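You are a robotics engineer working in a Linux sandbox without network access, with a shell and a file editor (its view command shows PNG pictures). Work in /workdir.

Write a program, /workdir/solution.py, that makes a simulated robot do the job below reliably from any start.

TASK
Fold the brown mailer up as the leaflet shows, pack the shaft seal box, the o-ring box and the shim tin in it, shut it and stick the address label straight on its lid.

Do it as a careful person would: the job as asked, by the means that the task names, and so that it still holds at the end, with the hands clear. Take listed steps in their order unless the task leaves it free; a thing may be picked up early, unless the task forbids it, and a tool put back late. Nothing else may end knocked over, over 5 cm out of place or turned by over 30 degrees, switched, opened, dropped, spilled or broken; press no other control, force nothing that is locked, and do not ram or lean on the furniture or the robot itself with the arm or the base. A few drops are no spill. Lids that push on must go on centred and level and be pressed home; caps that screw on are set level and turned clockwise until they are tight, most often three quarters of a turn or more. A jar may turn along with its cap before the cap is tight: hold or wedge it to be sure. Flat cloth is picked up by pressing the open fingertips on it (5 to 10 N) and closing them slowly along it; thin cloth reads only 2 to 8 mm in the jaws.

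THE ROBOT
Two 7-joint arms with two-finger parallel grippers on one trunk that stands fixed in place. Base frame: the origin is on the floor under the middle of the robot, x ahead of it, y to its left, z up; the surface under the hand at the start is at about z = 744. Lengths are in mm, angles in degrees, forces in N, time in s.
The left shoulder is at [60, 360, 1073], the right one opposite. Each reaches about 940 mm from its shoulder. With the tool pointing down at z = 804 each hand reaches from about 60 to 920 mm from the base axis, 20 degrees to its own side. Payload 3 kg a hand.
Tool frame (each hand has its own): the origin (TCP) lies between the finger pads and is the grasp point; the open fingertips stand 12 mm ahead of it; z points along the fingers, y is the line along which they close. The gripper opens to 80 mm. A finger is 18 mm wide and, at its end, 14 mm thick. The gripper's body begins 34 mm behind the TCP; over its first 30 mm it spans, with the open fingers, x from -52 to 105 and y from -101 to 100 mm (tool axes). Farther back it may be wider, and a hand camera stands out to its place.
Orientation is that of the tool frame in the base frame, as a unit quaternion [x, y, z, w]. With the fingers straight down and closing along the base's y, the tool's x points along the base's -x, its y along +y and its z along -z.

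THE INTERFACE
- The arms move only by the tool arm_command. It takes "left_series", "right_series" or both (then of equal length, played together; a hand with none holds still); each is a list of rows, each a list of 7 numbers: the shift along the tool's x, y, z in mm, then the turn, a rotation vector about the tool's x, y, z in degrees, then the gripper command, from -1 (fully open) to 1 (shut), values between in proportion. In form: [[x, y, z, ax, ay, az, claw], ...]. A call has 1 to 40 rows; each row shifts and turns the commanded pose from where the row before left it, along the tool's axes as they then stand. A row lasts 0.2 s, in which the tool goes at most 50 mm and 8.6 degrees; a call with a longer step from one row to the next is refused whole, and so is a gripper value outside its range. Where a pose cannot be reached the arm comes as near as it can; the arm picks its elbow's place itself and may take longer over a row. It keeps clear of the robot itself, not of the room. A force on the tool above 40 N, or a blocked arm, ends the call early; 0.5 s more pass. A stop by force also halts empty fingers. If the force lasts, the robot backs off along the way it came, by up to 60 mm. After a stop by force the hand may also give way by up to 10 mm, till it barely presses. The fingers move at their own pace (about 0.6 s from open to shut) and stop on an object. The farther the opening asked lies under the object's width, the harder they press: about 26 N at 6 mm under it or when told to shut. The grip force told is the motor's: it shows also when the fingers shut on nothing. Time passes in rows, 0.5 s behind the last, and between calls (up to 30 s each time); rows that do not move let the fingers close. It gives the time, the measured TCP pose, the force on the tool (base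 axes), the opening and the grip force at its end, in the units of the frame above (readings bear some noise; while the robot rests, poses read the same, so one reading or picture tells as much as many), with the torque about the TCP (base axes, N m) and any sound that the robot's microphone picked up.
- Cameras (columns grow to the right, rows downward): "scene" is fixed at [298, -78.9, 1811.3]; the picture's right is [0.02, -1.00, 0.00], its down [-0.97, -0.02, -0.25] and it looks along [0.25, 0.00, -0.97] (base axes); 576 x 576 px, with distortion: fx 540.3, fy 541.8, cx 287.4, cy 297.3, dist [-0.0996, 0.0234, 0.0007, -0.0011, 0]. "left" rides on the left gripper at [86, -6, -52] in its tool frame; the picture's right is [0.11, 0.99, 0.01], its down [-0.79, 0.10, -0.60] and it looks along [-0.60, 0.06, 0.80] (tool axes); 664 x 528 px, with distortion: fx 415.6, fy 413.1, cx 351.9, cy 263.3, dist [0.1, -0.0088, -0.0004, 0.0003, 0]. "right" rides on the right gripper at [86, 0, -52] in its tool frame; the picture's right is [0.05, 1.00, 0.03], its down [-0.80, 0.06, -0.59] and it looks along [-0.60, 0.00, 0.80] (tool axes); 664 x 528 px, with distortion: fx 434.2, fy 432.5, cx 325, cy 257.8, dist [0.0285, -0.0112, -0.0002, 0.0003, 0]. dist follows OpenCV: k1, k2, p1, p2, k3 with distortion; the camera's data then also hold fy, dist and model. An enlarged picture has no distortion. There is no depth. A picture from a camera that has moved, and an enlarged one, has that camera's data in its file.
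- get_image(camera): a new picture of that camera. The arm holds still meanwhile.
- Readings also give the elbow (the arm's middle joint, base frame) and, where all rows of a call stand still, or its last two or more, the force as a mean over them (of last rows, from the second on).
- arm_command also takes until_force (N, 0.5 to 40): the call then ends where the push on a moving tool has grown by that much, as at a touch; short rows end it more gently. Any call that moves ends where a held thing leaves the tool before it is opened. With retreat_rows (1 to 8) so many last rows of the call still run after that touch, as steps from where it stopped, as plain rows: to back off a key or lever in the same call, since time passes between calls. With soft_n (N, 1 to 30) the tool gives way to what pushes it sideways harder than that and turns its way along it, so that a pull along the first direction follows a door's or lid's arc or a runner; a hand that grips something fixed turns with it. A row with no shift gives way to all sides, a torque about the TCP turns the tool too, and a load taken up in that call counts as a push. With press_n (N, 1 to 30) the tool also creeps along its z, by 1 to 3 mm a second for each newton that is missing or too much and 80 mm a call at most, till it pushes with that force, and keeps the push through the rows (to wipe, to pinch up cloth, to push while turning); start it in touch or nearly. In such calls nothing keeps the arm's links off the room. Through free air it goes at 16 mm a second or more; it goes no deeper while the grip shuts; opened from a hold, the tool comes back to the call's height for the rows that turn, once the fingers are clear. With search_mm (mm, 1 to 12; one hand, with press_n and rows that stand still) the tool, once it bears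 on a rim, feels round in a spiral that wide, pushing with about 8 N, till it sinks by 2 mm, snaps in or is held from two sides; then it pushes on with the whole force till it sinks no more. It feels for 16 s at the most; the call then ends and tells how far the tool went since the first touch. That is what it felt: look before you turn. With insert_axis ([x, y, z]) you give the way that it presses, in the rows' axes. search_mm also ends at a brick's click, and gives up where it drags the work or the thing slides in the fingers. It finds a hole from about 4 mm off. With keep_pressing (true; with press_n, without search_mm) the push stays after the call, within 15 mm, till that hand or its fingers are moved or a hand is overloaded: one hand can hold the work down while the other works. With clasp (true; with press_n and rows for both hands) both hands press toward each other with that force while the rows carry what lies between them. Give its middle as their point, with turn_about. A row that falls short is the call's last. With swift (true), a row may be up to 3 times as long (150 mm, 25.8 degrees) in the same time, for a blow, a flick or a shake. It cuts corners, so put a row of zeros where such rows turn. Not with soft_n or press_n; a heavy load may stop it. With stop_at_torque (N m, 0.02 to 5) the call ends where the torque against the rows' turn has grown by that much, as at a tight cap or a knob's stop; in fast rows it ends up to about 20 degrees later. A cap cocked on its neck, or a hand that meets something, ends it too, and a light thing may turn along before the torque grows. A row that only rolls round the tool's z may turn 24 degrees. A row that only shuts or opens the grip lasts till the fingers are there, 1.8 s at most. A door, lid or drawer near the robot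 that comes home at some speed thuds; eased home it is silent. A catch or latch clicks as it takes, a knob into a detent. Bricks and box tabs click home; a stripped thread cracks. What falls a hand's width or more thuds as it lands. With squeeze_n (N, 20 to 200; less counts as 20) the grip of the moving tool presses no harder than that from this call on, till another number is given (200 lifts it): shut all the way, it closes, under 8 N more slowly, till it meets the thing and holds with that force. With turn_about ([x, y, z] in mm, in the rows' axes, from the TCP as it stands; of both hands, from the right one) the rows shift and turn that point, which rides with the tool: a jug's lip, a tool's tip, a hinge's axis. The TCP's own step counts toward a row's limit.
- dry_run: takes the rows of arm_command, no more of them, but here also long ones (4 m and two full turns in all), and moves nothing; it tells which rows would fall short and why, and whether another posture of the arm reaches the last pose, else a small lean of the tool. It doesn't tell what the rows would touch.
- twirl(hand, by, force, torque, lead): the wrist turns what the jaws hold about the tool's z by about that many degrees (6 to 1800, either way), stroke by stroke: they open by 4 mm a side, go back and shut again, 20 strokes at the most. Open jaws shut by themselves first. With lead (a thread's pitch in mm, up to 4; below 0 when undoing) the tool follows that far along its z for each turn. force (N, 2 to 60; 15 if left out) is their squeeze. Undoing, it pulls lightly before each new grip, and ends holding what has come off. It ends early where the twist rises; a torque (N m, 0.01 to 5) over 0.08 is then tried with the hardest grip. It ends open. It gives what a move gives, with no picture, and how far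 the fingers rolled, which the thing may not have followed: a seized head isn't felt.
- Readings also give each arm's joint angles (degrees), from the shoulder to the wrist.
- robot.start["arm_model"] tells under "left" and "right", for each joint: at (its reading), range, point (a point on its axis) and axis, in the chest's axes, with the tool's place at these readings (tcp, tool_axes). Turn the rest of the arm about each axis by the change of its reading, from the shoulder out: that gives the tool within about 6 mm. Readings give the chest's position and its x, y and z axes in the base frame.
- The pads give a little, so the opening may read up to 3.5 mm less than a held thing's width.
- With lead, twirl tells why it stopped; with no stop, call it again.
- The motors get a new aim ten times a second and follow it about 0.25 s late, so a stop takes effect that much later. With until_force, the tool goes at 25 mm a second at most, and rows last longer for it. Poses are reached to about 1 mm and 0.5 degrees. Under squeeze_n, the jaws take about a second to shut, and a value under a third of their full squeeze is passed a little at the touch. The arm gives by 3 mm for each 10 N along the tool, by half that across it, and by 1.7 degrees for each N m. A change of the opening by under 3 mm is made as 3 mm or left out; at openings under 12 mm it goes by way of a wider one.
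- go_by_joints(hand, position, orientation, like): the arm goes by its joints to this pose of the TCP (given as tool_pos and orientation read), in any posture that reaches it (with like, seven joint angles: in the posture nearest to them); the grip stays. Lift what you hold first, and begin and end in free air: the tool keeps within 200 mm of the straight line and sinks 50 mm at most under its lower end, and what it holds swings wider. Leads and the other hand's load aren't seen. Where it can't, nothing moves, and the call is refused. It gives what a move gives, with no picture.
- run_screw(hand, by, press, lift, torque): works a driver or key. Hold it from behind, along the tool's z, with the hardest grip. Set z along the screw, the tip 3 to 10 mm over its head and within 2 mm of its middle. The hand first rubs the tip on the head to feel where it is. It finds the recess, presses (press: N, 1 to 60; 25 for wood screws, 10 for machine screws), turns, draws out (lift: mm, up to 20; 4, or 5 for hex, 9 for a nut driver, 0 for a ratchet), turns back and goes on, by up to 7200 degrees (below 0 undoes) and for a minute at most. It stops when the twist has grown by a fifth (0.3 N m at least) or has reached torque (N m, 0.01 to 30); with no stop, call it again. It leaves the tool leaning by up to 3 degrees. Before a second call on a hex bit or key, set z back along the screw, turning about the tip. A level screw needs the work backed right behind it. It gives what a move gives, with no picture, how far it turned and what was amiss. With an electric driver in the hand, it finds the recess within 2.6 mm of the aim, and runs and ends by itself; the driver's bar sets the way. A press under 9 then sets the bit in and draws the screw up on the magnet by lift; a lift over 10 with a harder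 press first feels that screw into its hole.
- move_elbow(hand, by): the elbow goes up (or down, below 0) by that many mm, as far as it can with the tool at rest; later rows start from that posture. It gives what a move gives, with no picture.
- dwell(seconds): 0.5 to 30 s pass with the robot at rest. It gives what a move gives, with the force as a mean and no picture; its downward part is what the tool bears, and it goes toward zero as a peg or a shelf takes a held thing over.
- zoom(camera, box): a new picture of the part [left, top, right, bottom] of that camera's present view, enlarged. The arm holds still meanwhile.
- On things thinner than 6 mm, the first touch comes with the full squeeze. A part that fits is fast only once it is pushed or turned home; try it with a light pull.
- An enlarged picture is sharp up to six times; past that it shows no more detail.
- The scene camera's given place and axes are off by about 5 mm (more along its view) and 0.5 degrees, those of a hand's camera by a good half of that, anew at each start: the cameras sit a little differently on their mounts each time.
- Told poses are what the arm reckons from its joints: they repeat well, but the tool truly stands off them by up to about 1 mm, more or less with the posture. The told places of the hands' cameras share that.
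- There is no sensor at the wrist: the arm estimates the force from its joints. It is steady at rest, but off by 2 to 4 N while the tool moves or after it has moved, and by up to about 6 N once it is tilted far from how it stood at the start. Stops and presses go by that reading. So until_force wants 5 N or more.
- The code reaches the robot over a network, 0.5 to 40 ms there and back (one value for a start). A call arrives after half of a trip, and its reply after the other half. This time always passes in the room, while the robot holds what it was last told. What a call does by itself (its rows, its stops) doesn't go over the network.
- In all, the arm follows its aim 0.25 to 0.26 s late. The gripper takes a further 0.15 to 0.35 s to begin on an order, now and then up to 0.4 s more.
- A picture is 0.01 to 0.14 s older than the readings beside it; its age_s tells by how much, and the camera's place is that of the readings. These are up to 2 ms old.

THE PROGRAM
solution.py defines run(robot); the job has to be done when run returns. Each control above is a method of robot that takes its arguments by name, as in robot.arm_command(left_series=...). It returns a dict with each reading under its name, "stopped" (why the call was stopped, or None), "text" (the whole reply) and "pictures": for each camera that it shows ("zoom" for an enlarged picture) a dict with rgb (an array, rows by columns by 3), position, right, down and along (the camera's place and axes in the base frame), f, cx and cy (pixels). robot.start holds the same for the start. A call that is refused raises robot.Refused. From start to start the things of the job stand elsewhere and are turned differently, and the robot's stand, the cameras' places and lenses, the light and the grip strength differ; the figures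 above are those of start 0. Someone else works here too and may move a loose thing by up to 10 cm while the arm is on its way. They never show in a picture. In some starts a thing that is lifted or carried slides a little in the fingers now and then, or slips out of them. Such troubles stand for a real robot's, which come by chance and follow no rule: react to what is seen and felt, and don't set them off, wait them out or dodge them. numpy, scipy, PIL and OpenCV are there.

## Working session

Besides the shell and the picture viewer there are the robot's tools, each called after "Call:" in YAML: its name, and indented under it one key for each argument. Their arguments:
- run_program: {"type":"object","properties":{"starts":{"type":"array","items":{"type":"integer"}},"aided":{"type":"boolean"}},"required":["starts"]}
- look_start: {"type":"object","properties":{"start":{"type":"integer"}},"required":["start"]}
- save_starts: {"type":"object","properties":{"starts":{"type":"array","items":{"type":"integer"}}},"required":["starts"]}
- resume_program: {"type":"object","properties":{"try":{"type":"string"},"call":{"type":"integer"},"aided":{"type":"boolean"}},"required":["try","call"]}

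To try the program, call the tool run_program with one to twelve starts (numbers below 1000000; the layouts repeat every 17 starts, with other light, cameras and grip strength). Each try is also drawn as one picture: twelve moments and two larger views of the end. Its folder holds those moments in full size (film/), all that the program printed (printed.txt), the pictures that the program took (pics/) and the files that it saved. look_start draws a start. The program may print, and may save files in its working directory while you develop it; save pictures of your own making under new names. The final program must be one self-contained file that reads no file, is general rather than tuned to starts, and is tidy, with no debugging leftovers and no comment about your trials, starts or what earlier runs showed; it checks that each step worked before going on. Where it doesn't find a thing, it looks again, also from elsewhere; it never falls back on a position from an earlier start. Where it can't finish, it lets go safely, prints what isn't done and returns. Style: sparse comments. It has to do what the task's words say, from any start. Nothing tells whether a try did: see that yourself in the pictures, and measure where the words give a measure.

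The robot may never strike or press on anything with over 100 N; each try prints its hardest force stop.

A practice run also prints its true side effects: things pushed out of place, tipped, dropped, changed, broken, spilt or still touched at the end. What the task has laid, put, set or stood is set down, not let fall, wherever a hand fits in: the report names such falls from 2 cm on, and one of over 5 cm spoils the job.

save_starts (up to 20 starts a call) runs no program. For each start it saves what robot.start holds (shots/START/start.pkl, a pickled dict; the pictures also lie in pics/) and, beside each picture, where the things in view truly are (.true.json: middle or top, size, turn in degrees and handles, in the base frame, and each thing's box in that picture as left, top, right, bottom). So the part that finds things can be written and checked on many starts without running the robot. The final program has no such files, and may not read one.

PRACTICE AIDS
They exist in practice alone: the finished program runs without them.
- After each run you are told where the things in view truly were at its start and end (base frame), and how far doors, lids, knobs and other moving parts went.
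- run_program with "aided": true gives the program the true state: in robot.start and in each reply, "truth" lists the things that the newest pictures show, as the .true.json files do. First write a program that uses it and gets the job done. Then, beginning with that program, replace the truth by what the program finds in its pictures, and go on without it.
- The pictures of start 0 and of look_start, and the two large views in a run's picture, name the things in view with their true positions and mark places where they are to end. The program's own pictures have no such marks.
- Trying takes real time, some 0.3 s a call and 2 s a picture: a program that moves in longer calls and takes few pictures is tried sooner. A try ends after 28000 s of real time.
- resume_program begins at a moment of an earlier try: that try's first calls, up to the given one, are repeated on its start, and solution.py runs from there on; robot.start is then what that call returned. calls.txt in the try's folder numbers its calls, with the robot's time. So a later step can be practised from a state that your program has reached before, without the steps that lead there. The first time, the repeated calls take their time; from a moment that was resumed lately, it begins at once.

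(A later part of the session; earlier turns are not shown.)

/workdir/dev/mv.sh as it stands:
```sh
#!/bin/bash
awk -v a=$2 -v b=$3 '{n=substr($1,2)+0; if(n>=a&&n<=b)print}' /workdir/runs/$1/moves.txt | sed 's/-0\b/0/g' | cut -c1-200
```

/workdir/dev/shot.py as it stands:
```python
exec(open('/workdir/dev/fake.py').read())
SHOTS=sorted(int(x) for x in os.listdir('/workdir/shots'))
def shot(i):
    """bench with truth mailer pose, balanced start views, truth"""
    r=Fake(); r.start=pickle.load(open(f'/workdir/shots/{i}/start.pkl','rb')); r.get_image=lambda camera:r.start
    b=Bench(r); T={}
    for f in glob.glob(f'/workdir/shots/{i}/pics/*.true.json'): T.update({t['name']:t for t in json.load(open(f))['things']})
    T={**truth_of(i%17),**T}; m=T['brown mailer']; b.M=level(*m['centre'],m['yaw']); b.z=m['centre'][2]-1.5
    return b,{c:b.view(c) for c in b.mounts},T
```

```bash
cd /workdir && cut -c1-260 runs/121_start830012/log.txt | head -70; dev/mv.sh 121_start830012 140 175
```

```text
[0] #0 t0 
  #46 feel 0.6 z733.1/733.5
  #52 find shaft seal box 0 
  #52 find o-ring box 0 
  #52 find shim tin 0 
  #52 find shim tin 0 
  #59 find address label 0.5254237288135594 err (-11,64,-0,27) size (-0,0,0)
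  #62 find address label 0 
  #65 find address label 0 
  #70 find address label 0.5833333333333334 err (217,374,-0,29) size (-0,0,0)
[1] #75 t122 (210,0,0) z733.7
  #75 route (380,-16,-104) -> (311,-76,-80)
  #85 feel -0.1 0.3 z733.7/733.5
  #95 look 0.85 moved(0,4,-1)
  #113 !! an arm has no room to move play go
  #117 look 0.89 F0
  #133 !! an arm has no room to move play go
  #135 look 0.82 F1
  #152 SHORT [('left', '(10,41,62,143,-90,60,62)', "row 6: the arm would meet the robot's body; short by 12.0 mm and 0.0 degrees)")]
  #152 !! a pose was out of reach play go move <lambda>
  #154 look 0.84 F1
  #172 SHORT [('left', '(10,41,61,142,-90,59,62)', "row 6: the arm would meet the robot's body; short by 11.0 mm and 0.0 degrees)")]
  #172 !! a pose was out of reach play go move <lambda>
  #174 look 0.83 F1
  #177 route (321,-77,-81) -> (311,-71,-80)
  #213 !! an arm has no room to move play go
NOT DONE
end #216 t326 cpu 39 real 342
#140  l(-264,190,310) f(1,0,0) g80 j28 R(296,100,310) f(-1,2,0) g80 j31 M(0,0,0)/0 t0 
#141  l(-264,189,310) f(1,1,1) g80 j28 R(6,25,93) f(-1,0,1) g80 j14 M(0,0,0)/0 t0 
#142 move_elbow l(-265,189,310) f(0,1,0) g80 j28 R(5,26,93) f(-1,1,0) g80 j16 M(0,0,0)/0 t0 
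#143  L(-86,-17,172) f(0,0,-2) g80 j27 r(5,26,93) f(-2,1,0) g80 j15 M(0,0,0)/0 t0 
#144 move_elbow L(-85,-17,172) f(-1,0,-2) g80 j29 r(5,26,93) f(-2,0,0) g80 j16 M(0,0,0)/0 t0 
#145  L(-65,-76,153) f(1,0,0) g80 j29 r(5,26,93) f(-1,1,1) g80 j15 M(0,0,0)/0 t0 
#146  L(-56,-105,97) f(1,1,1) g80 j32 r(6,25,93) f(-1,0,0) g80 j15 M(0,0,0)/0 t0 
#150  l(-56,-105,96) f(1,1,1) g80 j32 R(6,25,10) f(-1,1,0) g80 j23 M(0,-1,0)/0 t0 
#151  l(-56,-105,96) f(1,1,1) g80 j32 R(5,26,4) f(3,2,23) g80 j23 M(0,-1,0)/0 t0 
#152  L(-56,-102,33) f(-2,0,1) g80 j38 r(5,26,4) f(3,2,23) g80 j23 M(0,-1,0)/0 t0 
#153  L(-265,189,311) f(1,1,1) g80 j29 r(5,26,4) f(3,1,24) g80 j23 M(0,-1,0)/0 t0 
#154  l(-265,189,311) f(0,2,0) g80 j29 R(296,99,309) f(-1,1,0) g80 j32 M(1,0,0)/0 t0 
#158  L(-265,187,311) f(0,2,0) g80 j29 r(295,99,309) f(-1,2,0) g80 j32 M(0,-1,0)/0 t0 
#159  l(-265,187,311) f(0,2,0) g80 j29 R(296,98,310) f(-1,2,1) g80 j31 M(0,-1,0)/0 t0 
#160  l(-265,187,311) f(-1,2,-1) g80 j29 R(5,25,93) f(-1,1,1) g80 j14 M(0,-1,0)/0 t0 
#161 move_elbow l(-265,187,311) f(0,2,0) g80 j29 R(5,26,93) f(-2,2,0) g80 j16 M(0,-1,0)/0 t0 
#162  L(-98,13,184) f(0,1,0) g80 j29 r(4,26,93) f(-1,1,-1) g80 j16 M(0,-1,0)/0 t0 
#163 move_elbow L(-97,13,184) f(0,0,0) g80 j31 r(5,26,93) f(-1,1,0) g80 j16 M(0,-1,0)/0 t0 
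#164  L(-73,-47,160) f(-1,2,0) g80 j31 r(5,26,93) f(-1,1,0) g80 j16 M(0,-1,0)/0 t0 
#165  L(-64,-76,153) f(0,0,0) g80 j29 r(5,25,93) f(-1,0,1) g80 j16 M(0,-1,0)/0 t0 
#166  L(-55,-105,97) f(0,1,0) g80 j33 r(5,26,93) f(-1,1,0) g80 j16 M(0,-1,0)/0 t0 
#170  l(-56,-104,97) f(0,2,0) g80 j33 R(5,25,11) f(-1,2,0) g80 j23 M(-1,-1,0)/0 t0 
#171  l(-56,-104,97) f(0,2,0) g80 j33 R(5,25,4) f(2,2,24) g80 j23 M(-1,-1,0)/0 t0 
#172  L(-55,-102,33) f(1,0,-1) g80 j40 r(5,25,4) f(2,2,24) g80 j23 M(-1,-1,0)/0 t0 
#173  L(-267,186,312) f(0,1,2) g80 j28 r(5,25,4) f(4,2,24) g80 j23 M(-1,-1,0)/0 t0 
#174  l(-266,186,311) f(1,1,1) g80 j28 R(295,97,310) f(-2,2,0) g80 j31 M(1,0,0)/0 t0 
```

```bash
cd /workdir && ls runs/121_start830012/pics | grep png | head -30; cat src/c_vision.py
```

```text
000_left.png
000_right.png
000_scene.png
013_scene.png
021_left.png
026_zoom.png
027_left.png
028_right.png
033_left.png
036_left.png
039_left.png
045_right.png
048_right.png
051_right.png
063_left.png
069_left.png
076_left.png
080_left.png
085_left.png
091_right.png
101_zoom.png
102_left.png
103_right.png
119_zoom.png
120_left.png
121_right.png
133_zoom.png
134_left.png
135_right.png
144_zoom.png


# ---------------------------------------------------------------- vision

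def brownness(rgb):
    red, green = np.log(rgb[..., 0] / rgb[..., 1]), np.log(rgb[..., 1] / rgb[..., 2])
    return np.clip(np.minimum(red + green, 3 * np.minimum(red, green) + 0.15) / 0.52, 0, 1)


def without_print(image):
    return cv2.morphologyEx(np.clip(image, 0, 1), cv2.MORPH_CLOSE, np.ones((13, 13)))


def purpleness(rgb):
    red, green, blue = np.log(rgb + 0.04).transpose(2, 0, 1)
    return without_print(np.minimum(red + blue - 2 * green, 2 * (red - green)) / 0.55 - 0.1)


def greenness(rgb):
    red, green, blue = np.log(rgb + 0.04).transpose(2, 0, 1)
    return without_print(np.minimum(green - red, 2 * (green - blue)) / 0.5 - 0.1)


def paleness(rgb):
    return np.clip(rgb[..., 0], 0, 1.6)


def whiteness(rgb):
    return np.clip(rgb.min(-1), 0, 1.6)


def tinness(rgb):
    """High on the tin's cream top, low on its blue rim."""
    return 3 * np.clip(np.log(rgb[..., 0] / rgb[..., 2]), -0.2, 0.08) + 0.55 * np.clip(rgb[..., 2], 0.6, 1.1)


class View:
    """An undistorted picture, its colours given as multiples of the table's."""

    def __init__(self, camera, picture, mount, balls):
        self.camera, self.balls = camera, balls
        axes = np.column_stack([picture[k] for k in ("right", "down", "along")])
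        self.told = pose(picture["position"], Rotation.from_matrix(axes).as_matrix())
        self.C = self.told @ nudge(mount)
        self.f = np.array([picture["f"], picture.get("fy", picture["f"])])
        self.centre = np.array([picture["cx"], picture["cy"]])
        rgb = np.asarray(picture["rgb"], np.float32) + 4
        self.size = np.array(rgb.shape[1::-1])
        if picture.get("dist") is not None:
            K = np.array([[self.f[0], 0, self.centre[0]], [0, self.f[1], self.centre[1]], [0, 0, 1]])
            maps = cv2.initUndistortRectifyMap(K, np.array(picture["dist"]), None, K, rgb.shape[1::-1], cv2.CV_32F)
            rgb = cv2.remap(rgb, *maps, cv2.INTER_LINEAR, borderMode=cv2.BORDER_REPLICATE)
        self.rgb = cv2.GaussianBlur(rgb, (0, 0), 0.6)

    def usual_colour(self, points):
        seen = points[self.sees(points)]
        return np.median(self.sample(self.rgb, seen) if len(seen) > 30 else self.rgb.reshape(-1, 3), 0)

    def project(self, points):
        P = apply(inv(self.C), points)
        return P[..., :2] / np.maximum(P[..., 2:], 1) * self.f + self.centre

    def sample(self, image, points):
        uv = self.project(points).astype(np.float32)
        out = cv2.remap(image, uv.reshape(len(uv), -1, 2), None, cv2.INTER_LINEAR, borderMode=cv2.BORDER_REPLICATE)
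        return out.reshape(uv.shape[:-1] + image.shape[2:])

    def sees(self, points):
        """Which points lie in the picture and are not hidden by the robot."""
        uv = self.project(points)
        rays = unit(points - self.C[:3, 3])
        balls = self.balls[:, :3] - self.C[:3, 3]
        tangent = (balls ** 2).sum(1) - (self.balls[:, 3] + 3) ** 2
        hidden = rays @ balls[tangent > 0].T > np.sqrt(tangent[tangent > 0])
        return ((uv > 8) & (uv < self.size - 9)).all(-1) & ~hidden.any(-1)

    def plan(self, frame, xs, ys):
        """The picture laid on a plane, indexed by x and y, and where it is seen."""
        grid = apply(frame, np.stack(np.meshgrid(xs, ys, [0], indexing="ij"), -1)[:, :, 0])
        return self.sample(self.rgb, grid), self.sees(grid)

    def contour(self, body):
        """Points on each slab's outline in this view: the slab's number, the point, the way out."""
        eye, rows = self.C[:3, 3], []
        for k, (slab, T) in enumerate(body):
            sight = apply(inv(T), eye) - slab.edge
            on = (sight * slab.side).sum(1) * (sight * slab.face).sum(1) < 0
            out = unit(np.cross(np.cross(slab.side[on], slab.face[on]), sight[on]))
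            out *= np.sign((out * (slab.side + slab.face)[on]).sum(1))[:, None]
            rows.append((np.full(on.sum(), k), apply(T, slab.edge[on]), out @ T[:3, :3].T))
        index, points, out = map(np.concatenate, zip(*rows))
        seen = self.sees(points)
        return index[seen], points[seen], out[seen]

    def covered(self, body, points, through=False):
        """Which points lie behind the body; with `through`, also those in front of it."""
        eye = self.C[:3, 3]
        if through:
            points = eye + 5 * (points - eye)
        hidden = np.zeros(points.shape[:-1], bool)
        for slab, T in body:
            hidden |= slab.hides(apply(inv(T), eye), apply(inv(T), points))
        return hidden

    def edges(self, body, image, reach, behind=()):
        """How far outside the body's outline the image steps down, point by point."""
        index, points, out = self.contour(body)
        free = ~self.covered(body, points + 0.3 * out, True) & ~self.covered(body, points + 4 * out, True)
        free &= ~self.covered(behind, points)
        index, points, out = index[free], points[free], out[free]
        pixel = np.linalg.norm(points - self.C[:3, 3], axis=1) / self.f[0]
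        if not len(points):
            return index, points, out, pixel, pixel, pixel
        n = int(min(reach / np.median(pixel), 60)) + 4
        offsets = np.arange(-n, n + 1) * pixel[:, None]
        profile = self.sample(image, points[:, None] + offsets[..., None] * out[:, None])
        drop = (profile[:, :-4] + profile[:, 1:-3] - profile[:, 3:-1] - profile[:, 4:]) / 2
        best = 1 + (drop * (1 - 0.4 * np.abs(np.linspace(-1, 1, 2 * n - 3))))[:, 1:-1].argmax(1)
        a, b, c = (drop[np.arange(len(best)), best + i] for i in (-1, 0, 1))
        found = best + 2 - n + np.clip((c - a) / np.maximum(4 * b - 2 * a - 2 * c, 1e-6), -1, 1)
        return index, points, out, found * pixel, b, pixel


def fit(views, colour, build, guess, spread, reaches=(12, 6, 3, 2), behind=(), mounts=None):
    """Moves the body build(x) onto its outline in the views.

    Gives x, the share of the outline that was found where it should be, and the outline's seen points.
    With mounts(x), the cameras' own offsets are fitted too.
    """
    guess, spread = np.array(guess, float), np.array(spread, float)
    images = [colour(view.rgb) for view in views]

    def cameras(x):
        return [view.told @ nudge(mounts(x)[view.camera]) if mounts else view.C for view in views]

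    def scaled(body):
        return np.array([T * np.r_[slab.corners.max(0) - slab.corners.min(0), 1] for slab, T in body])

    def residuals(x):
        frames = scaled(build(x))
        return np.concatenate([np.einsum("ni,nij,nj->n", plane @ inv(C), frames[index], local)
                               for C, (index, local, plane) in zip(cameras(x), marks)])

    x = guess.copy()
    for reach in reaches:
        body, marks, strength, noise = build(x), [], [], []
        inverse = np.linalg.inv(scaled(body))
        for view, image, view.C in zip(views, images, cameras(x)):
            index, points, out, offset, drop, pixel = view.edges(body, image, reach, behind)
            local = np.einsum("nij,nj->ni", inverse[index], np.c_[points, np.ones(len(points))])
            marks.append((index, local, np.c_[out, -(out * points).sum(1) - offset] @ view.C))
            strength.append(np.clip((drop - 0.1) / 0.2, 0, 1))
            noise.append(0.5 + 0.5 * pixel)
        strength, noise = np.concatenate(strength), np.concatenate(noise)
        if len(noise) < 12:
            return guess, 0.0, 0
        r = residuals(x)
        J = np.transpose([(residuals(x + 0.01 * e) - r) / 0.01 for e in np.eye(len(x))])
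        change = np.zeros(len(x))
        for scale in (reach, reach / 2, reach / 4, reach / 4):
            w = strength / (2 * noise) ** 2 / (1 + ((r + J @ change) / np.maximum(scale, noise)) ** 2) ** 2
            change = np.linalg.solve(J.T * w @ J + np.diag(spread ** -2), (guess - x) / spread ** 2 - J.T * w @ r)
        x += change
    return x, np.mean((strength > 0.3) & (np.abs(r + J @ change) < 1 + noise)), len(noise)


def search(view, colour, body, around, span, yaws, mm, margin, count=1):
    """The likeliest level poses of a body within `span` of a point, with their scores, best first."""
    xs, ys = (np.arange(-v, v, mm) for v in span)
    rgb, seen = view.plan(pose(around), xs, ys)
    image = np.where(seen, colour(rgb) - 0.5, 0).astype(np.float32)
    eye, scores = view.C[:3, 3] - around, []
    for yaw in yaws:
        shadows = [apply(level(0, 0, 0, yaw) @ T, slab.corners) - eye for slab, T in body]
        shadows = [(eye - P * eye[2] / P[:, 2:])[:, [1, 0]] / mm for P in shadows]
        n = int(np.abs(np.vstack(shadows)).max() + margin / mm) + 2
        mask = np.ones((2 * n + 1, 2 * n + 1), np.uint8)
        for P in shadows:
            cv2.fillConvexPoly(mask, cv2.convexHull(np.round(8 * (P + n)).astype(np.int32)), 0, shift=3)
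        inside = cv2.dilate(mask, None) == 0
        ring = (mask > 0) & (cv2.distanceTransform(mask, cv2.DIST_L2, 3) <= margin / mm)
        scores.append(cv2.filter2D(image, -1, inside / inside.sum() - ring / ring.sum(),
                                   borderType=cv2.BORDER_CONSTANT))
    best, which, found = np.max(scores, 0), np.argmax(scores, 0), []
    for _ in range(count):
        i, j = np.unravel_index(best.argmax(), best.shape)
        found.append((float(best[i, j]), np.r_[around + [xs[i], ys[j], 0], yaws[which[i, j]]]))
        cv2.circle(best, (int(j), int(i)), int(30 / mm), -1, -1)
    return found


def find_table(view, z):
    """The table's frame, on its front edge with x pointing inward."""
    xs, ys, lines = np.arange(190, 520, 2), np.arange(-142, 560, 8), []
    for yaw in np.arange(-25, 25.1, 0.5):
        rgb, seen = view.plan(level(0, 0, z, yaw), xs, ys)
        seen &= np.subtract.outer(xs * cs(yaw)[0], ys * cs(yaw)[1]) > 190
        shade = np.log(rgb) @ [[0.33, 2, 1], [0.33, -2, 1], [0.33, 0, -2]]
        rise = np.clip(shade[3:] - shade[:-3], -0.08, 0.08) * (seen[3:] & seen[:-3])[..., None]
        front = np.linalg.norm(rise.mean(1), axis=1)
        lines.append((front.max(), yaw, front))
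    top, yaw, front = max(lines, key=lambda line: line[0])
    near = np.flatnonzero((front > 0.6 * top) & (np.abs(xs[3:] - xs[3 + front.argmax()]) < 25))
    return level(0, 0, z, yaw) @ pose(xs[near[-1]] * X)


def find_leaflet(view, table, beyond):
    """A slab round the leaning leaflet, whose foot is the first long step to a light shade beyond this depth."""
    xs, ys, lines, plain = np.arange(300, 800, 2), np.arange(-600, 600, 8), [], []
    for yaw in np.arange(-10, 10.1, 0.5):
        rgb, seen = view.plan(table @ level(0, 0, 0, yaw), xs, ys)
        seen &= cv2.dilate(brownness(rgb), np.ones((7, 1))) < 0.5
        light, seen = np.log(rgb.min(-1).clip(0.7)), seen[3:] & seen[:-3]
        rise = np.clip(light[3:] - light[:-3], 0, 0.2) * seen
        mean = cv2.blur(rise, (45, 1))
        middle = apply(level(0, 0, 0, yaw), np.outer(xs[3:], X) + np.outer(ys[mean.argmax(1)], Y))
        lines.append(np.c_[mean.max(1), middle[:, :2], ys[mean.argmax(1)]])
        plain.extend(cv2.dilate(rise + ~seen, np.ones((7, 5))) < 0.1)
    strength, depth, across, along = np.vstack(lines).T
    strength *= depth > beyond
    nearest = depth[strength >= 0.6 * strength.max()].min()
    k = np.argmax(strength * (depth < nearest + 30))
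    beside = ys[plain[k]] - along[k]
    right, left = beside[beside < -150].max(initial=-800), beside[beside > 150].min(initial=800)
    foot = table @ pose((depth[k] - 28, across[k] + (left + right) / 2, 0), rot(Y, -54))
    return block(330, left - right + 30, -300, 0, 200), foot @ pose(165 * X)


def scan(views, M, folds, name, angles):
    """The angle at which one fold, with all that hangs on it, best explains the pictures."""
    moving = [name]
    for other, panel in PANELS.items():
        if panel[0] in moving:
            moving.append(other)
    scores = np.zeros(len(angles))
    for i, angle in enumerate(angles):
        body = mailer_body(M, {**folds, name: angle})
        for view in views:
            _, points, out = view.contour([part for part, other in zip(body, PANELS) if other in moving])
            if len(points):
                rgb = view.sample(view.rgb, points[:, None] + np.arange(-4.5, 5, 1.5)[:, None] * out[:, None])
                contrast = np.abs(np.log(rgb[:, 3:-1] / rgb[:, 1:-3])).max((1, 2))
                shown, free = ~view.covered(body, points + 0.5 * out), ~view.covered(body, points + 4 * out, True)
                brown = brownness(rgb) > 0.45
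                scores[i] += (shown * (np.clip(contrast / 0.25, 0, 1) - 0.5)).sum()
                scores[i] -= 1.5 * (~brown[:, :3].any(1) | free & brown[:, -2:].all(1)).sum()
    return float(angles[np.argmax(scores - 0.05 * np.abs(angles - folds[name]))])
```

```bash
cd /workdir && cat dev/hook.py; ls dev tmp | head -150
```

```text
# ======== development hook ========
import builtins, pickle, base64, traceback, time as _time
np.set_printoptions(precision=1, suppress=True, linewidth=250)
_log = open('log.txt', 'w'); _moves = open('moves.txt', 'w')
def print(*a):
    import sys
    if str(a[0]).startswith('Trying'): a = ('  #%d !!' % R.n, a[0].split(': ',1)[1], *[f.name for f in traceback.extract_tb(sys.exc_info()[2])][2:-2])
    if str(a[0]).startswith('Not done'): a = ('NOT DONE',)
    builtins.print(*a, file=_log, flush=True)
    if '!!' in str(a[0]):
        FAILS.append(1)
        if len(FAILS) >= MAXFAIL: raise SystemExit
FAILS = []; MAXFAIL = 6
TN = {'front':'front wall','back':'back wall','lid':'lid','tuck':'tuck flap'}; SN = {'front':'F','back':'B','lid':'L','tuck':'T'}
for _s,_n in ((1,'right'),(-1,'left')):
    for a,b,c in (('front ear','front ear','fe'),('back ear','back ear','be'),('wing','lid wing','w'),('side','outer wall','s'),('rim','wall top','r'),('liner','inner wall','i')):
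        TN[a,_s] = _n+' '+b; SN[a,_s] = c+_n[0].upper()
class Proxy:
    def __init__(s, robot):
        s.r = robot; s.start = dict(robot.start); s.Refused = robot.Refused; s.n = 0; s.truth = {}; s.t = 0; s.eat(robot.start)
    def eat(s, r):
        t = r.get('truth') or []
        for x in (t['things'] if isinstance(t, dict) else t): s.truth[x['name']] = {**x, 'n': s.n}
        s.t = r.get('time', s.t)
    def __getattr__(s, name):
        def call(**k):
            r = getattr(s.r, name)(**k); s.n += 1; s.eat(r)
            if r.get('heard') and 'click' not in r['heard']: print('  #%d heard' % s.n, r['heard'])
            if r.get('stopped'): print('  #%d STOP' % s.n, r['stopped'].replace('stopped in ','').replace('the force on the tool passed its limit at ','').split('(the readings')[0].split(';')[0][:100])
            if 'out of reach' in r['text'] and name != 'move_elbow': print('  #%d SHORT' % s.n, [(h, I(r[h+'_joint angles']), r['text'].split(h+' hand out of reach')[1].split('\n')[0].split('(',1)[-1][-90:]) for h in HANDS if h+' hand out of reach' in r['text']])
            if 'left_tool_pos' in r:
                Mi = np.eye(4) if B.M is None else inv(B.M); o = ''
                for h in HANDS:
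                    T = pose(r[h+'_tool_pos'], Rotation.from_quat(r[h+'_orientation']).as_matrix())
                    o += ' %s%s f%s g%.0f j%.0f' % (h[0].upper() if h+'_series' in k or k.get('hand')==h else h[0], I(apply(Mi@T, 12*Z)), I(Mi[:3,:3]@r[h+'_ft_force']), r[h+'_grip_width'], B.arms.chain[h].slack(np.array(r[h+'_joint angles'])))
                m = s.truth.get('brown mailer'); f = s.folds(s.n)
                if m and m['n']==s.n: o += ' M%s/%.0f t%s' % (I(apply(Mi, m['centre'])), wrap(m['yaw']+yaw_of(Mi)), m['tilt'])
                last = getattr(s, 'last', None) if 'last' in s.__dict__ else {}
                o += ' ' + ' '.join('%s%.0f' % (SN[k], v) for k, v in f.items() if abs(v-last.get(k,0)) > 1.5)
                s.last = {**last, **{k:v for k,v in f.items() if abs(v-last.get(k,0)) > 1.5}}
                builtins.print('#%d %s%s' % (s.n, '' if name=='arm_command' else name, o), file=_moves, flush=True)
            return r
        return call
    def folds(s, since):
        return {k: s.truth['brown mailer '+v]['now'] for k, v in TN.items() if s.truth.get('brown mailer '+v, {'n':-9})['n'] >= since}
def I(v): return '(' + ','.join('%.0f' % x for x in v) + ')'
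def say(w, *keys):
    A = B.arms; Mi = inv(B.M); f = R.folds(R.n)
    print(w, *['%s%s f%s g%.1f' % (h[0], apply(Mi@A.at(h), 12*Z), I(Mi[:3,:3]@A.reading[h+'_ft_force']), A.width(h)) for h in HANDS if h in keys], *['%s%.1f' % (SN[k], v) for k, v in f.items() if SN[k] in keys], A.reading.get('heard') or '')
def PM(M): return I([*M[:2,3], yaw_of(M)])
LOOKS = []; VIEWS = []
def wrap_method(cls, name):
    def deco(f):
        old = getattr(cls, name); setattr(cls, name, lambda self, *a, **k: f(old, self, *a, **k))
    return deco
@wrap_method(Bench, 'view')
def _(old, b, *a, **k):
    v = old(b, *a, **k); v.n = R.n; VIEWS.append(dict(n=R.n, camera=v.camera, mount=b.mounts[v.camera], white=b.white[v.camera], balls=v.balls, truth={k:t for k,t in R.truth.items() if not k.startswith('brown mailer ')})); return v
@wrap_method(Bench, 'fit_mailer')
def _(old, b, *a, **k):
    r = old(b, *a, **k); b.shares.append(r[0]); return r
@wrap_method(Bench, 'look')
def _(old, b, *a):
    n0, v0, M0, f0, doubtful = R.n, len(VIEWS), b.M, dict(b.folds), dict(b.doubtful); b.shares = []
    try: old(b, *a)
    finally:
        tf = R.folds(n0); m = R.truth.get('brown mailer'); o = ''
        LOOKS.append(dict(n=n0, views=VIEWS[v0:], M=M0, folds=f0, doubtful=doubtful, z=b.z, true=tf, m=m, behind=[*b.part_bodies(), *b.arms.fixtures.values()][:0], result=(b.M, dict(b.folds))))
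        if m and m['n'] >= n0:
            e = np.r_[apply(inv(b.M), m['centre'])[:2], wrap(m['yaw']-yaw_of(b.M))]
            if np.abs(e).max() > 1.5 or m['tilt']: o += ' ERR%s t%s' % (e, m['tilt'])
        mv = np.concatenate(step(M0, b.M))[[0,1,5]]
        if np.abs(mv).max() > 2: o += ' moved' + I(mv)
        for k, v in b.folds.items():
            bad = k in tf and abs(tf[k]-v) > (12 if k[0] in ('rim','liner') else 4)
            if k in (doubtful or {}) or bad: o += ' %s%.0f' % (SN[k], v) + ('/%.0f' % tf[k] if k in tf else '') + '!'*bool(bad)
        if o or min(b.shares or [0]) < 0.8: print('  #%d look %s%s' % (n0, ','.join('%.2f' % x for x in b.shares), o))
@wrap_method(Thing, 'find')
def _(old, t, views, *a, **k):
    ok = old(t, views, *a, **k); tr = R.truth.get(t.name); o = ''
    if ok and tr:
        e = np.r_[apply(t.T, t.size[2]/2*Z) - tr['centre'], wrap(yaw_of(t.T)-tr['yaw'], t.period or 1e-3)]; es = t.size - tr['size']
        if np.abs(e).max() > 3 or np.abs(es[not t.period:]).max() > 3: o = 'err %s size %s' % (I(e), I(es))
    if o or not ok: print('  #%d find %s %s %s' % (R.n, t.name, ok, o))
    return ok
@wrap_method(Bench, 'route')
def _(old, b, goal):
    if PM(goal) != getattr(b, 'last_goal', ''): print('  #%d route %s -> %s' % (R.n, PM(b.M), PM(goal)))
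    b.last_goal = PM(goal); return old(b, goal)
@wrap_method(Bench, 'free_spot')
def _(old, b, part, *a):
    T = old(b, part, *a); print('  #%d aside %s %s -> %s' % (R.n, part.name, PM(part.T), PM(T))); return T
_fit = fit
def fit(views, colour, *a, **k):
    r = _fit(views, colour, *a, **k)
    if colour is whiteness and len(r[0]) == 5: print('  #%d in hand' % R.n, r[0], '%.2f %d' % r[1:], B.label.grip[0], int(B.label.grip[1]))
    if colour is whiteness and len(r[0]) == 4: print('  #%d on lid' % R.n, r[0], '%.2f %d' % r[1:])
    return r
_press_home = press_home
def press_home(b):
    try: _press_home(b)
    finally:
        m, l = R.truth.get('brown mailer'), R.truth.get('address label')
        print('  label', np.concatenate(step(b.M, b.label.T))[[0,1,5]], l and np.concatenate(step(level(*m['centre'], m['yaw']), level(*l['centre'], l['yaw'])))[[0,1,5]])
@wrap_method(Arms, 'feel')
def _(old, a, tools):
    r = old(a, tools); m = R.truth.get('brown mailer'); print('  #%d feel' % R.n, *['%.1f' % v for v in r.values()], 'z%.1f/%s' % (B.z, m and m['centre'][2]-1.5)); return r
IK = []; STEP = [0]
@wrap_method(Arms, 'play')
def _(old, a, paths, options):
    q0 = {h: a.joints(h) for h in paths}
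    try: return old(a, paths, options)
    finally:
        if B.table is not None: IK.append({**dump(B), 'step': STEP[0], 'folds': dict(B.folds)})
def dump(b):
    S = {k: getattr(b, k, None) for k in ('mounts','white','z','M','table','folds','first_places')}
    S['lgrip'] = b.label.grip; S['things'] = [(t.T, t.size) for t in b.parts+[b.label]]; S['loose'] = [p in b.loose for p in b.parts]
    S['arms'] = dict(aim=dict(b.arms.aim), gap=dict(b.arms.gap), table=b.arms.table)
    S['fix'] = {k: (v[0].corners, v[1]) for k, v in b.arms.fixtures.items()}
    S['start'] = {k: R.start[k] for k in ('arm_model','chest position','chest axes')}; S['n'] = R.n
    S['reading'] = {k: v for k, v in b.arms.reading.items() if k not in ('pictures','truth')}
    return S
_persist = persist
def persist(bench, name, *a):
    if name == 'let go': return _persist(bench, name, *a)
    i = [s[0] for s in _plan(bench)].index(name)
    print('[%d] #%d t%.0f' % (i, R.n, R.t), PM(bench.table)+' z%.1f' % bench.z if i==1 else '')
    pickle.dump({**dump(bench), 'step': i}, open('state_%d.pkl' % i, 'wb'))
    STEP[0] = i
    if i > LAST: raise SystemExit
    return _persist(bench, name, *a)
_plan, _run, _Bench = plan, run, Bench
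def run(robot):
    global R, B, plan, Bench
    R = Proxy(robot); first = 0
    if STATE:
        S = pickle.loads(base64.b64decode(STATE)); R.n = S['n']; first = S['step']
        R.start = {**S['reading'], **R.start, **S['start']}; R.start['pictures'] = R.get_image(camera='scene')['pictures']
    B = _Bench(R); Bench = lambda robot: B; Bench.survey = _Bench.survey
    if STATE:
        for k in ('mounts','white','z','M','table','folds','first_places'): setattr(B, k, S[k])
        for t, (T, size) in zip(B.parts+[B.label], S['things']): t.T, t.size = T, size
        B.loose = [p for p, l in zip(B.parts, S['loose']) if l]; B.arms.__dict__.update(S['arms'])
        B.arms.fixtures = {k: (Slab(c[:, :2], c[:,2].min(), c[:,2].max(), 50), T) for k, (c, T) in S['fix'].items()}
        B.bare = [B.view('scene')]; B.label.grip = S.get('lgrip') or label_reach(B)
    plan = lambda b: _plan(b)[first:]
    t0 = _time.time()
    try: _run(R)
    except SystemExit: pass
    except BaseException: print(traceback.format_exc()[-900:])
    print('end #%d t%.0f cpu %.0f real %.0f' % (R.n, R.t, _time.process_time(), _time.time()-t0))
    pickle.dump(dict(looks=LOOKS, views=VIEWS, ik=IK), open('looks.pkl', 'wb'))
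dev:
b.sh
bad.sh
build.py
dbg.py
dur.py
e1.py
e10.py
e11.py
e12.py
e13.py
e14_label.py
e15_label.py
e2.py
e3.py
e4.py
e5.py
e6.py
e7.py
e8.py
e9.py
ed
ed.py
ends.py
f1.py
f2.py
f3.py
fake.py
hook.py
kall.sh
kin.py
last.sh
last3.py
lib0.py
lib1.py
lock.sh
model.py
mont.py
mv.sh
pics.py
q.py
rect.py
rep.py
shot.py
shut.py
tilt.py
vis0.py
vt.py
x1.py
x2.py

tmp:
a.png
all.py
b.png
c1.py
c2.py
cal.py
cal2.py
cg.py
cl.py
col.pkl
drift.py
e.py
ends_103.png
ends_104.png
ends_105.png
ends_106.png
f0.pkl
f1.pkl
fd.pkl
fd0.py
fd1.py
fd2.py
fd3.py
final_103.py
final_104.py
final_106.py
final_112.py
final_120.py
g.py
k1.txt
k1_old.txt
k2.txt
k2_old.txt
k_before.txt
kall.txt
l.py
layouts.png
m.png
m.py
o1
o2
off.py
pd.py
pre.py
probe.py
r.py
s220.py
s3.py
s4.py
se.py
se2.py
src_before_095
st.py
stops.py
stops2.py
sv.py
sv2.py
t1.py
t10.py
t2.py
t3.py
t4.py
t5.py
t6.py
t7.py
t8.py
t9.py
w2.py
why.py
x1.py
x2.py
x3.py
```

```bash
cd /workdir && python3 -c "
from PIL import Image
import glob
fs=['013_scene','028_right','091_right','101_zoom','080_left','085_left']
W=Image.new('RGB',(1992,1104))
for i,f in enumerate(fs):
    im=Image.open(f'runs/121_start830012/pics/{f}.png'); im.thumbnail((664,552)); W.paste(im,(664*(i%3),552*(i//3)))
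W.save('tmp/lab_830012.png')"; cat tmp/sv.py | head -60; cat tmp/cal2.py | head -50; cat dev/rep.py | head -40
```

```text
exec(open('/workdir/dev/shot.py').read())
b,V,T=shot(1002); print('label unhidden by arm in start picture 1002:',V['scene'].sees(np.array([T['address label']['centre']])))
res=[r for r in pickle.load(open('/workdir/tmp/fd.pkl','rb')) if r['name'][0]!='s'][int(sys.argv[1])::2]
n=0
for r in res:
    T=truth_of(r['st']%17)
    for j in SHOTS:
        if j%17==r['st']%17 and 'address label' not in T: T={**shot(j)[2],**T}
    b=Bench(b.robot); b.z=r['M'][2,3]-1.5
    wide=View('scene',r['p'],np.zeros(6),r['balls']); b.balance(wide)
    b.overview=lambda:wide; b.calibrate=lambda w:None; b.peer=lambda *a:wide; b.stand_back=lambda:None; b.travel=lambda *a:None; b.tour=lambda:[]
    try: b.survey()
    except Trouble as e: print(r['name'],e); continue
    err=[np.linalg.norm(p.T[:2,3]-T[p.name]['centre'][:2]) for p in b.parts+[b.label]]; n+=1
    if max(err)>40: print(r['name'],np.round(err))
print(n,'of',len(res))
for k,(s,F) in b.arms.fixtures.items(): Q=apply(inv(b.table)@F,s.corners); print(k,Q.min(0),Q.max(0))
exec(open('/workdir/dev/fake.py').read())
for run in sys.argv[1:]:
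    V,d=run_views(run); ns=[v['n'] for v in d['views']][:10]; views=[V[n] for n in ns]
    r=Fake(); r.start=pickle.load(open('/workdir/shots/0/start.pkl','rb')); b=Bench(r); it=iter(views[1:])
    b.view=b.peer=lambda *a:next(it); b.stand_back=b.travel=b.arms.go=lambda *a,**k:0
    tr=views[0].truth.get('brown mailer'); b.arms.feel=lambda t:{'right':0}
    b.M=b.search_mailer(views[0]); M0=b.M; b.balance(views[0]); S=[]; of=fit
    def fit(*a,**k): o=of(*a,**k); S.append(o[1]); return o
    t=time.time(); b.calibrate(views[0]); fit=of
    print(run,P(M0),P(b.M),'%.1f'%b.z,np.round(np.array(S)*100),b.mounts['scene'],'%.0fs'%(time.time()-t))
exec(open('/workdir/dev/kin.py').read().split("if __name__")[0])
def restore(run,n):
    d=pickle.load(open(f'/workdir/runs/{run}/looks.pkl','rb')); S=[s for s in d['ik'] if s['n']==n][0]
    b=bench_of(int(run.split('start')[1])%17); R=b.robot
    R.start={**R.start,**S['reading'],**S['start']}; b.arms=Arms(R)
    for k in ('mounts','white','z','M','table','folds','first_places'): setattr(b,k,S[k])
    for t,(T,size) in zip(b.parts+[b.label],S['things']): t.T,t.size=T,size
    b.loose=[p for p,l in zip(b.parts,S['loose']) if l]; b.arms.__dict__.update(S['arms'])
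    b.arms.fixtures={k:(Slab(c[:,:2],c[:,2].min(),c[:,2].max(),50),T) for k,(c,T) in S['fix'].items()}
    return b
def show(b,h,path):
    A=b.arms; q,m,p=A.chain[h].follow(A.joints(h),path)
    room=A.room(h,A.chain[h].balls(q,80,path),b.mailer())
    for i,(T,a,e) in enumerate(zip(path,q,m)): print(i,I(T[:3,3]),I(a),'%.0f'%e,'room %.0f'%room[i],'P'*(i in p))
```

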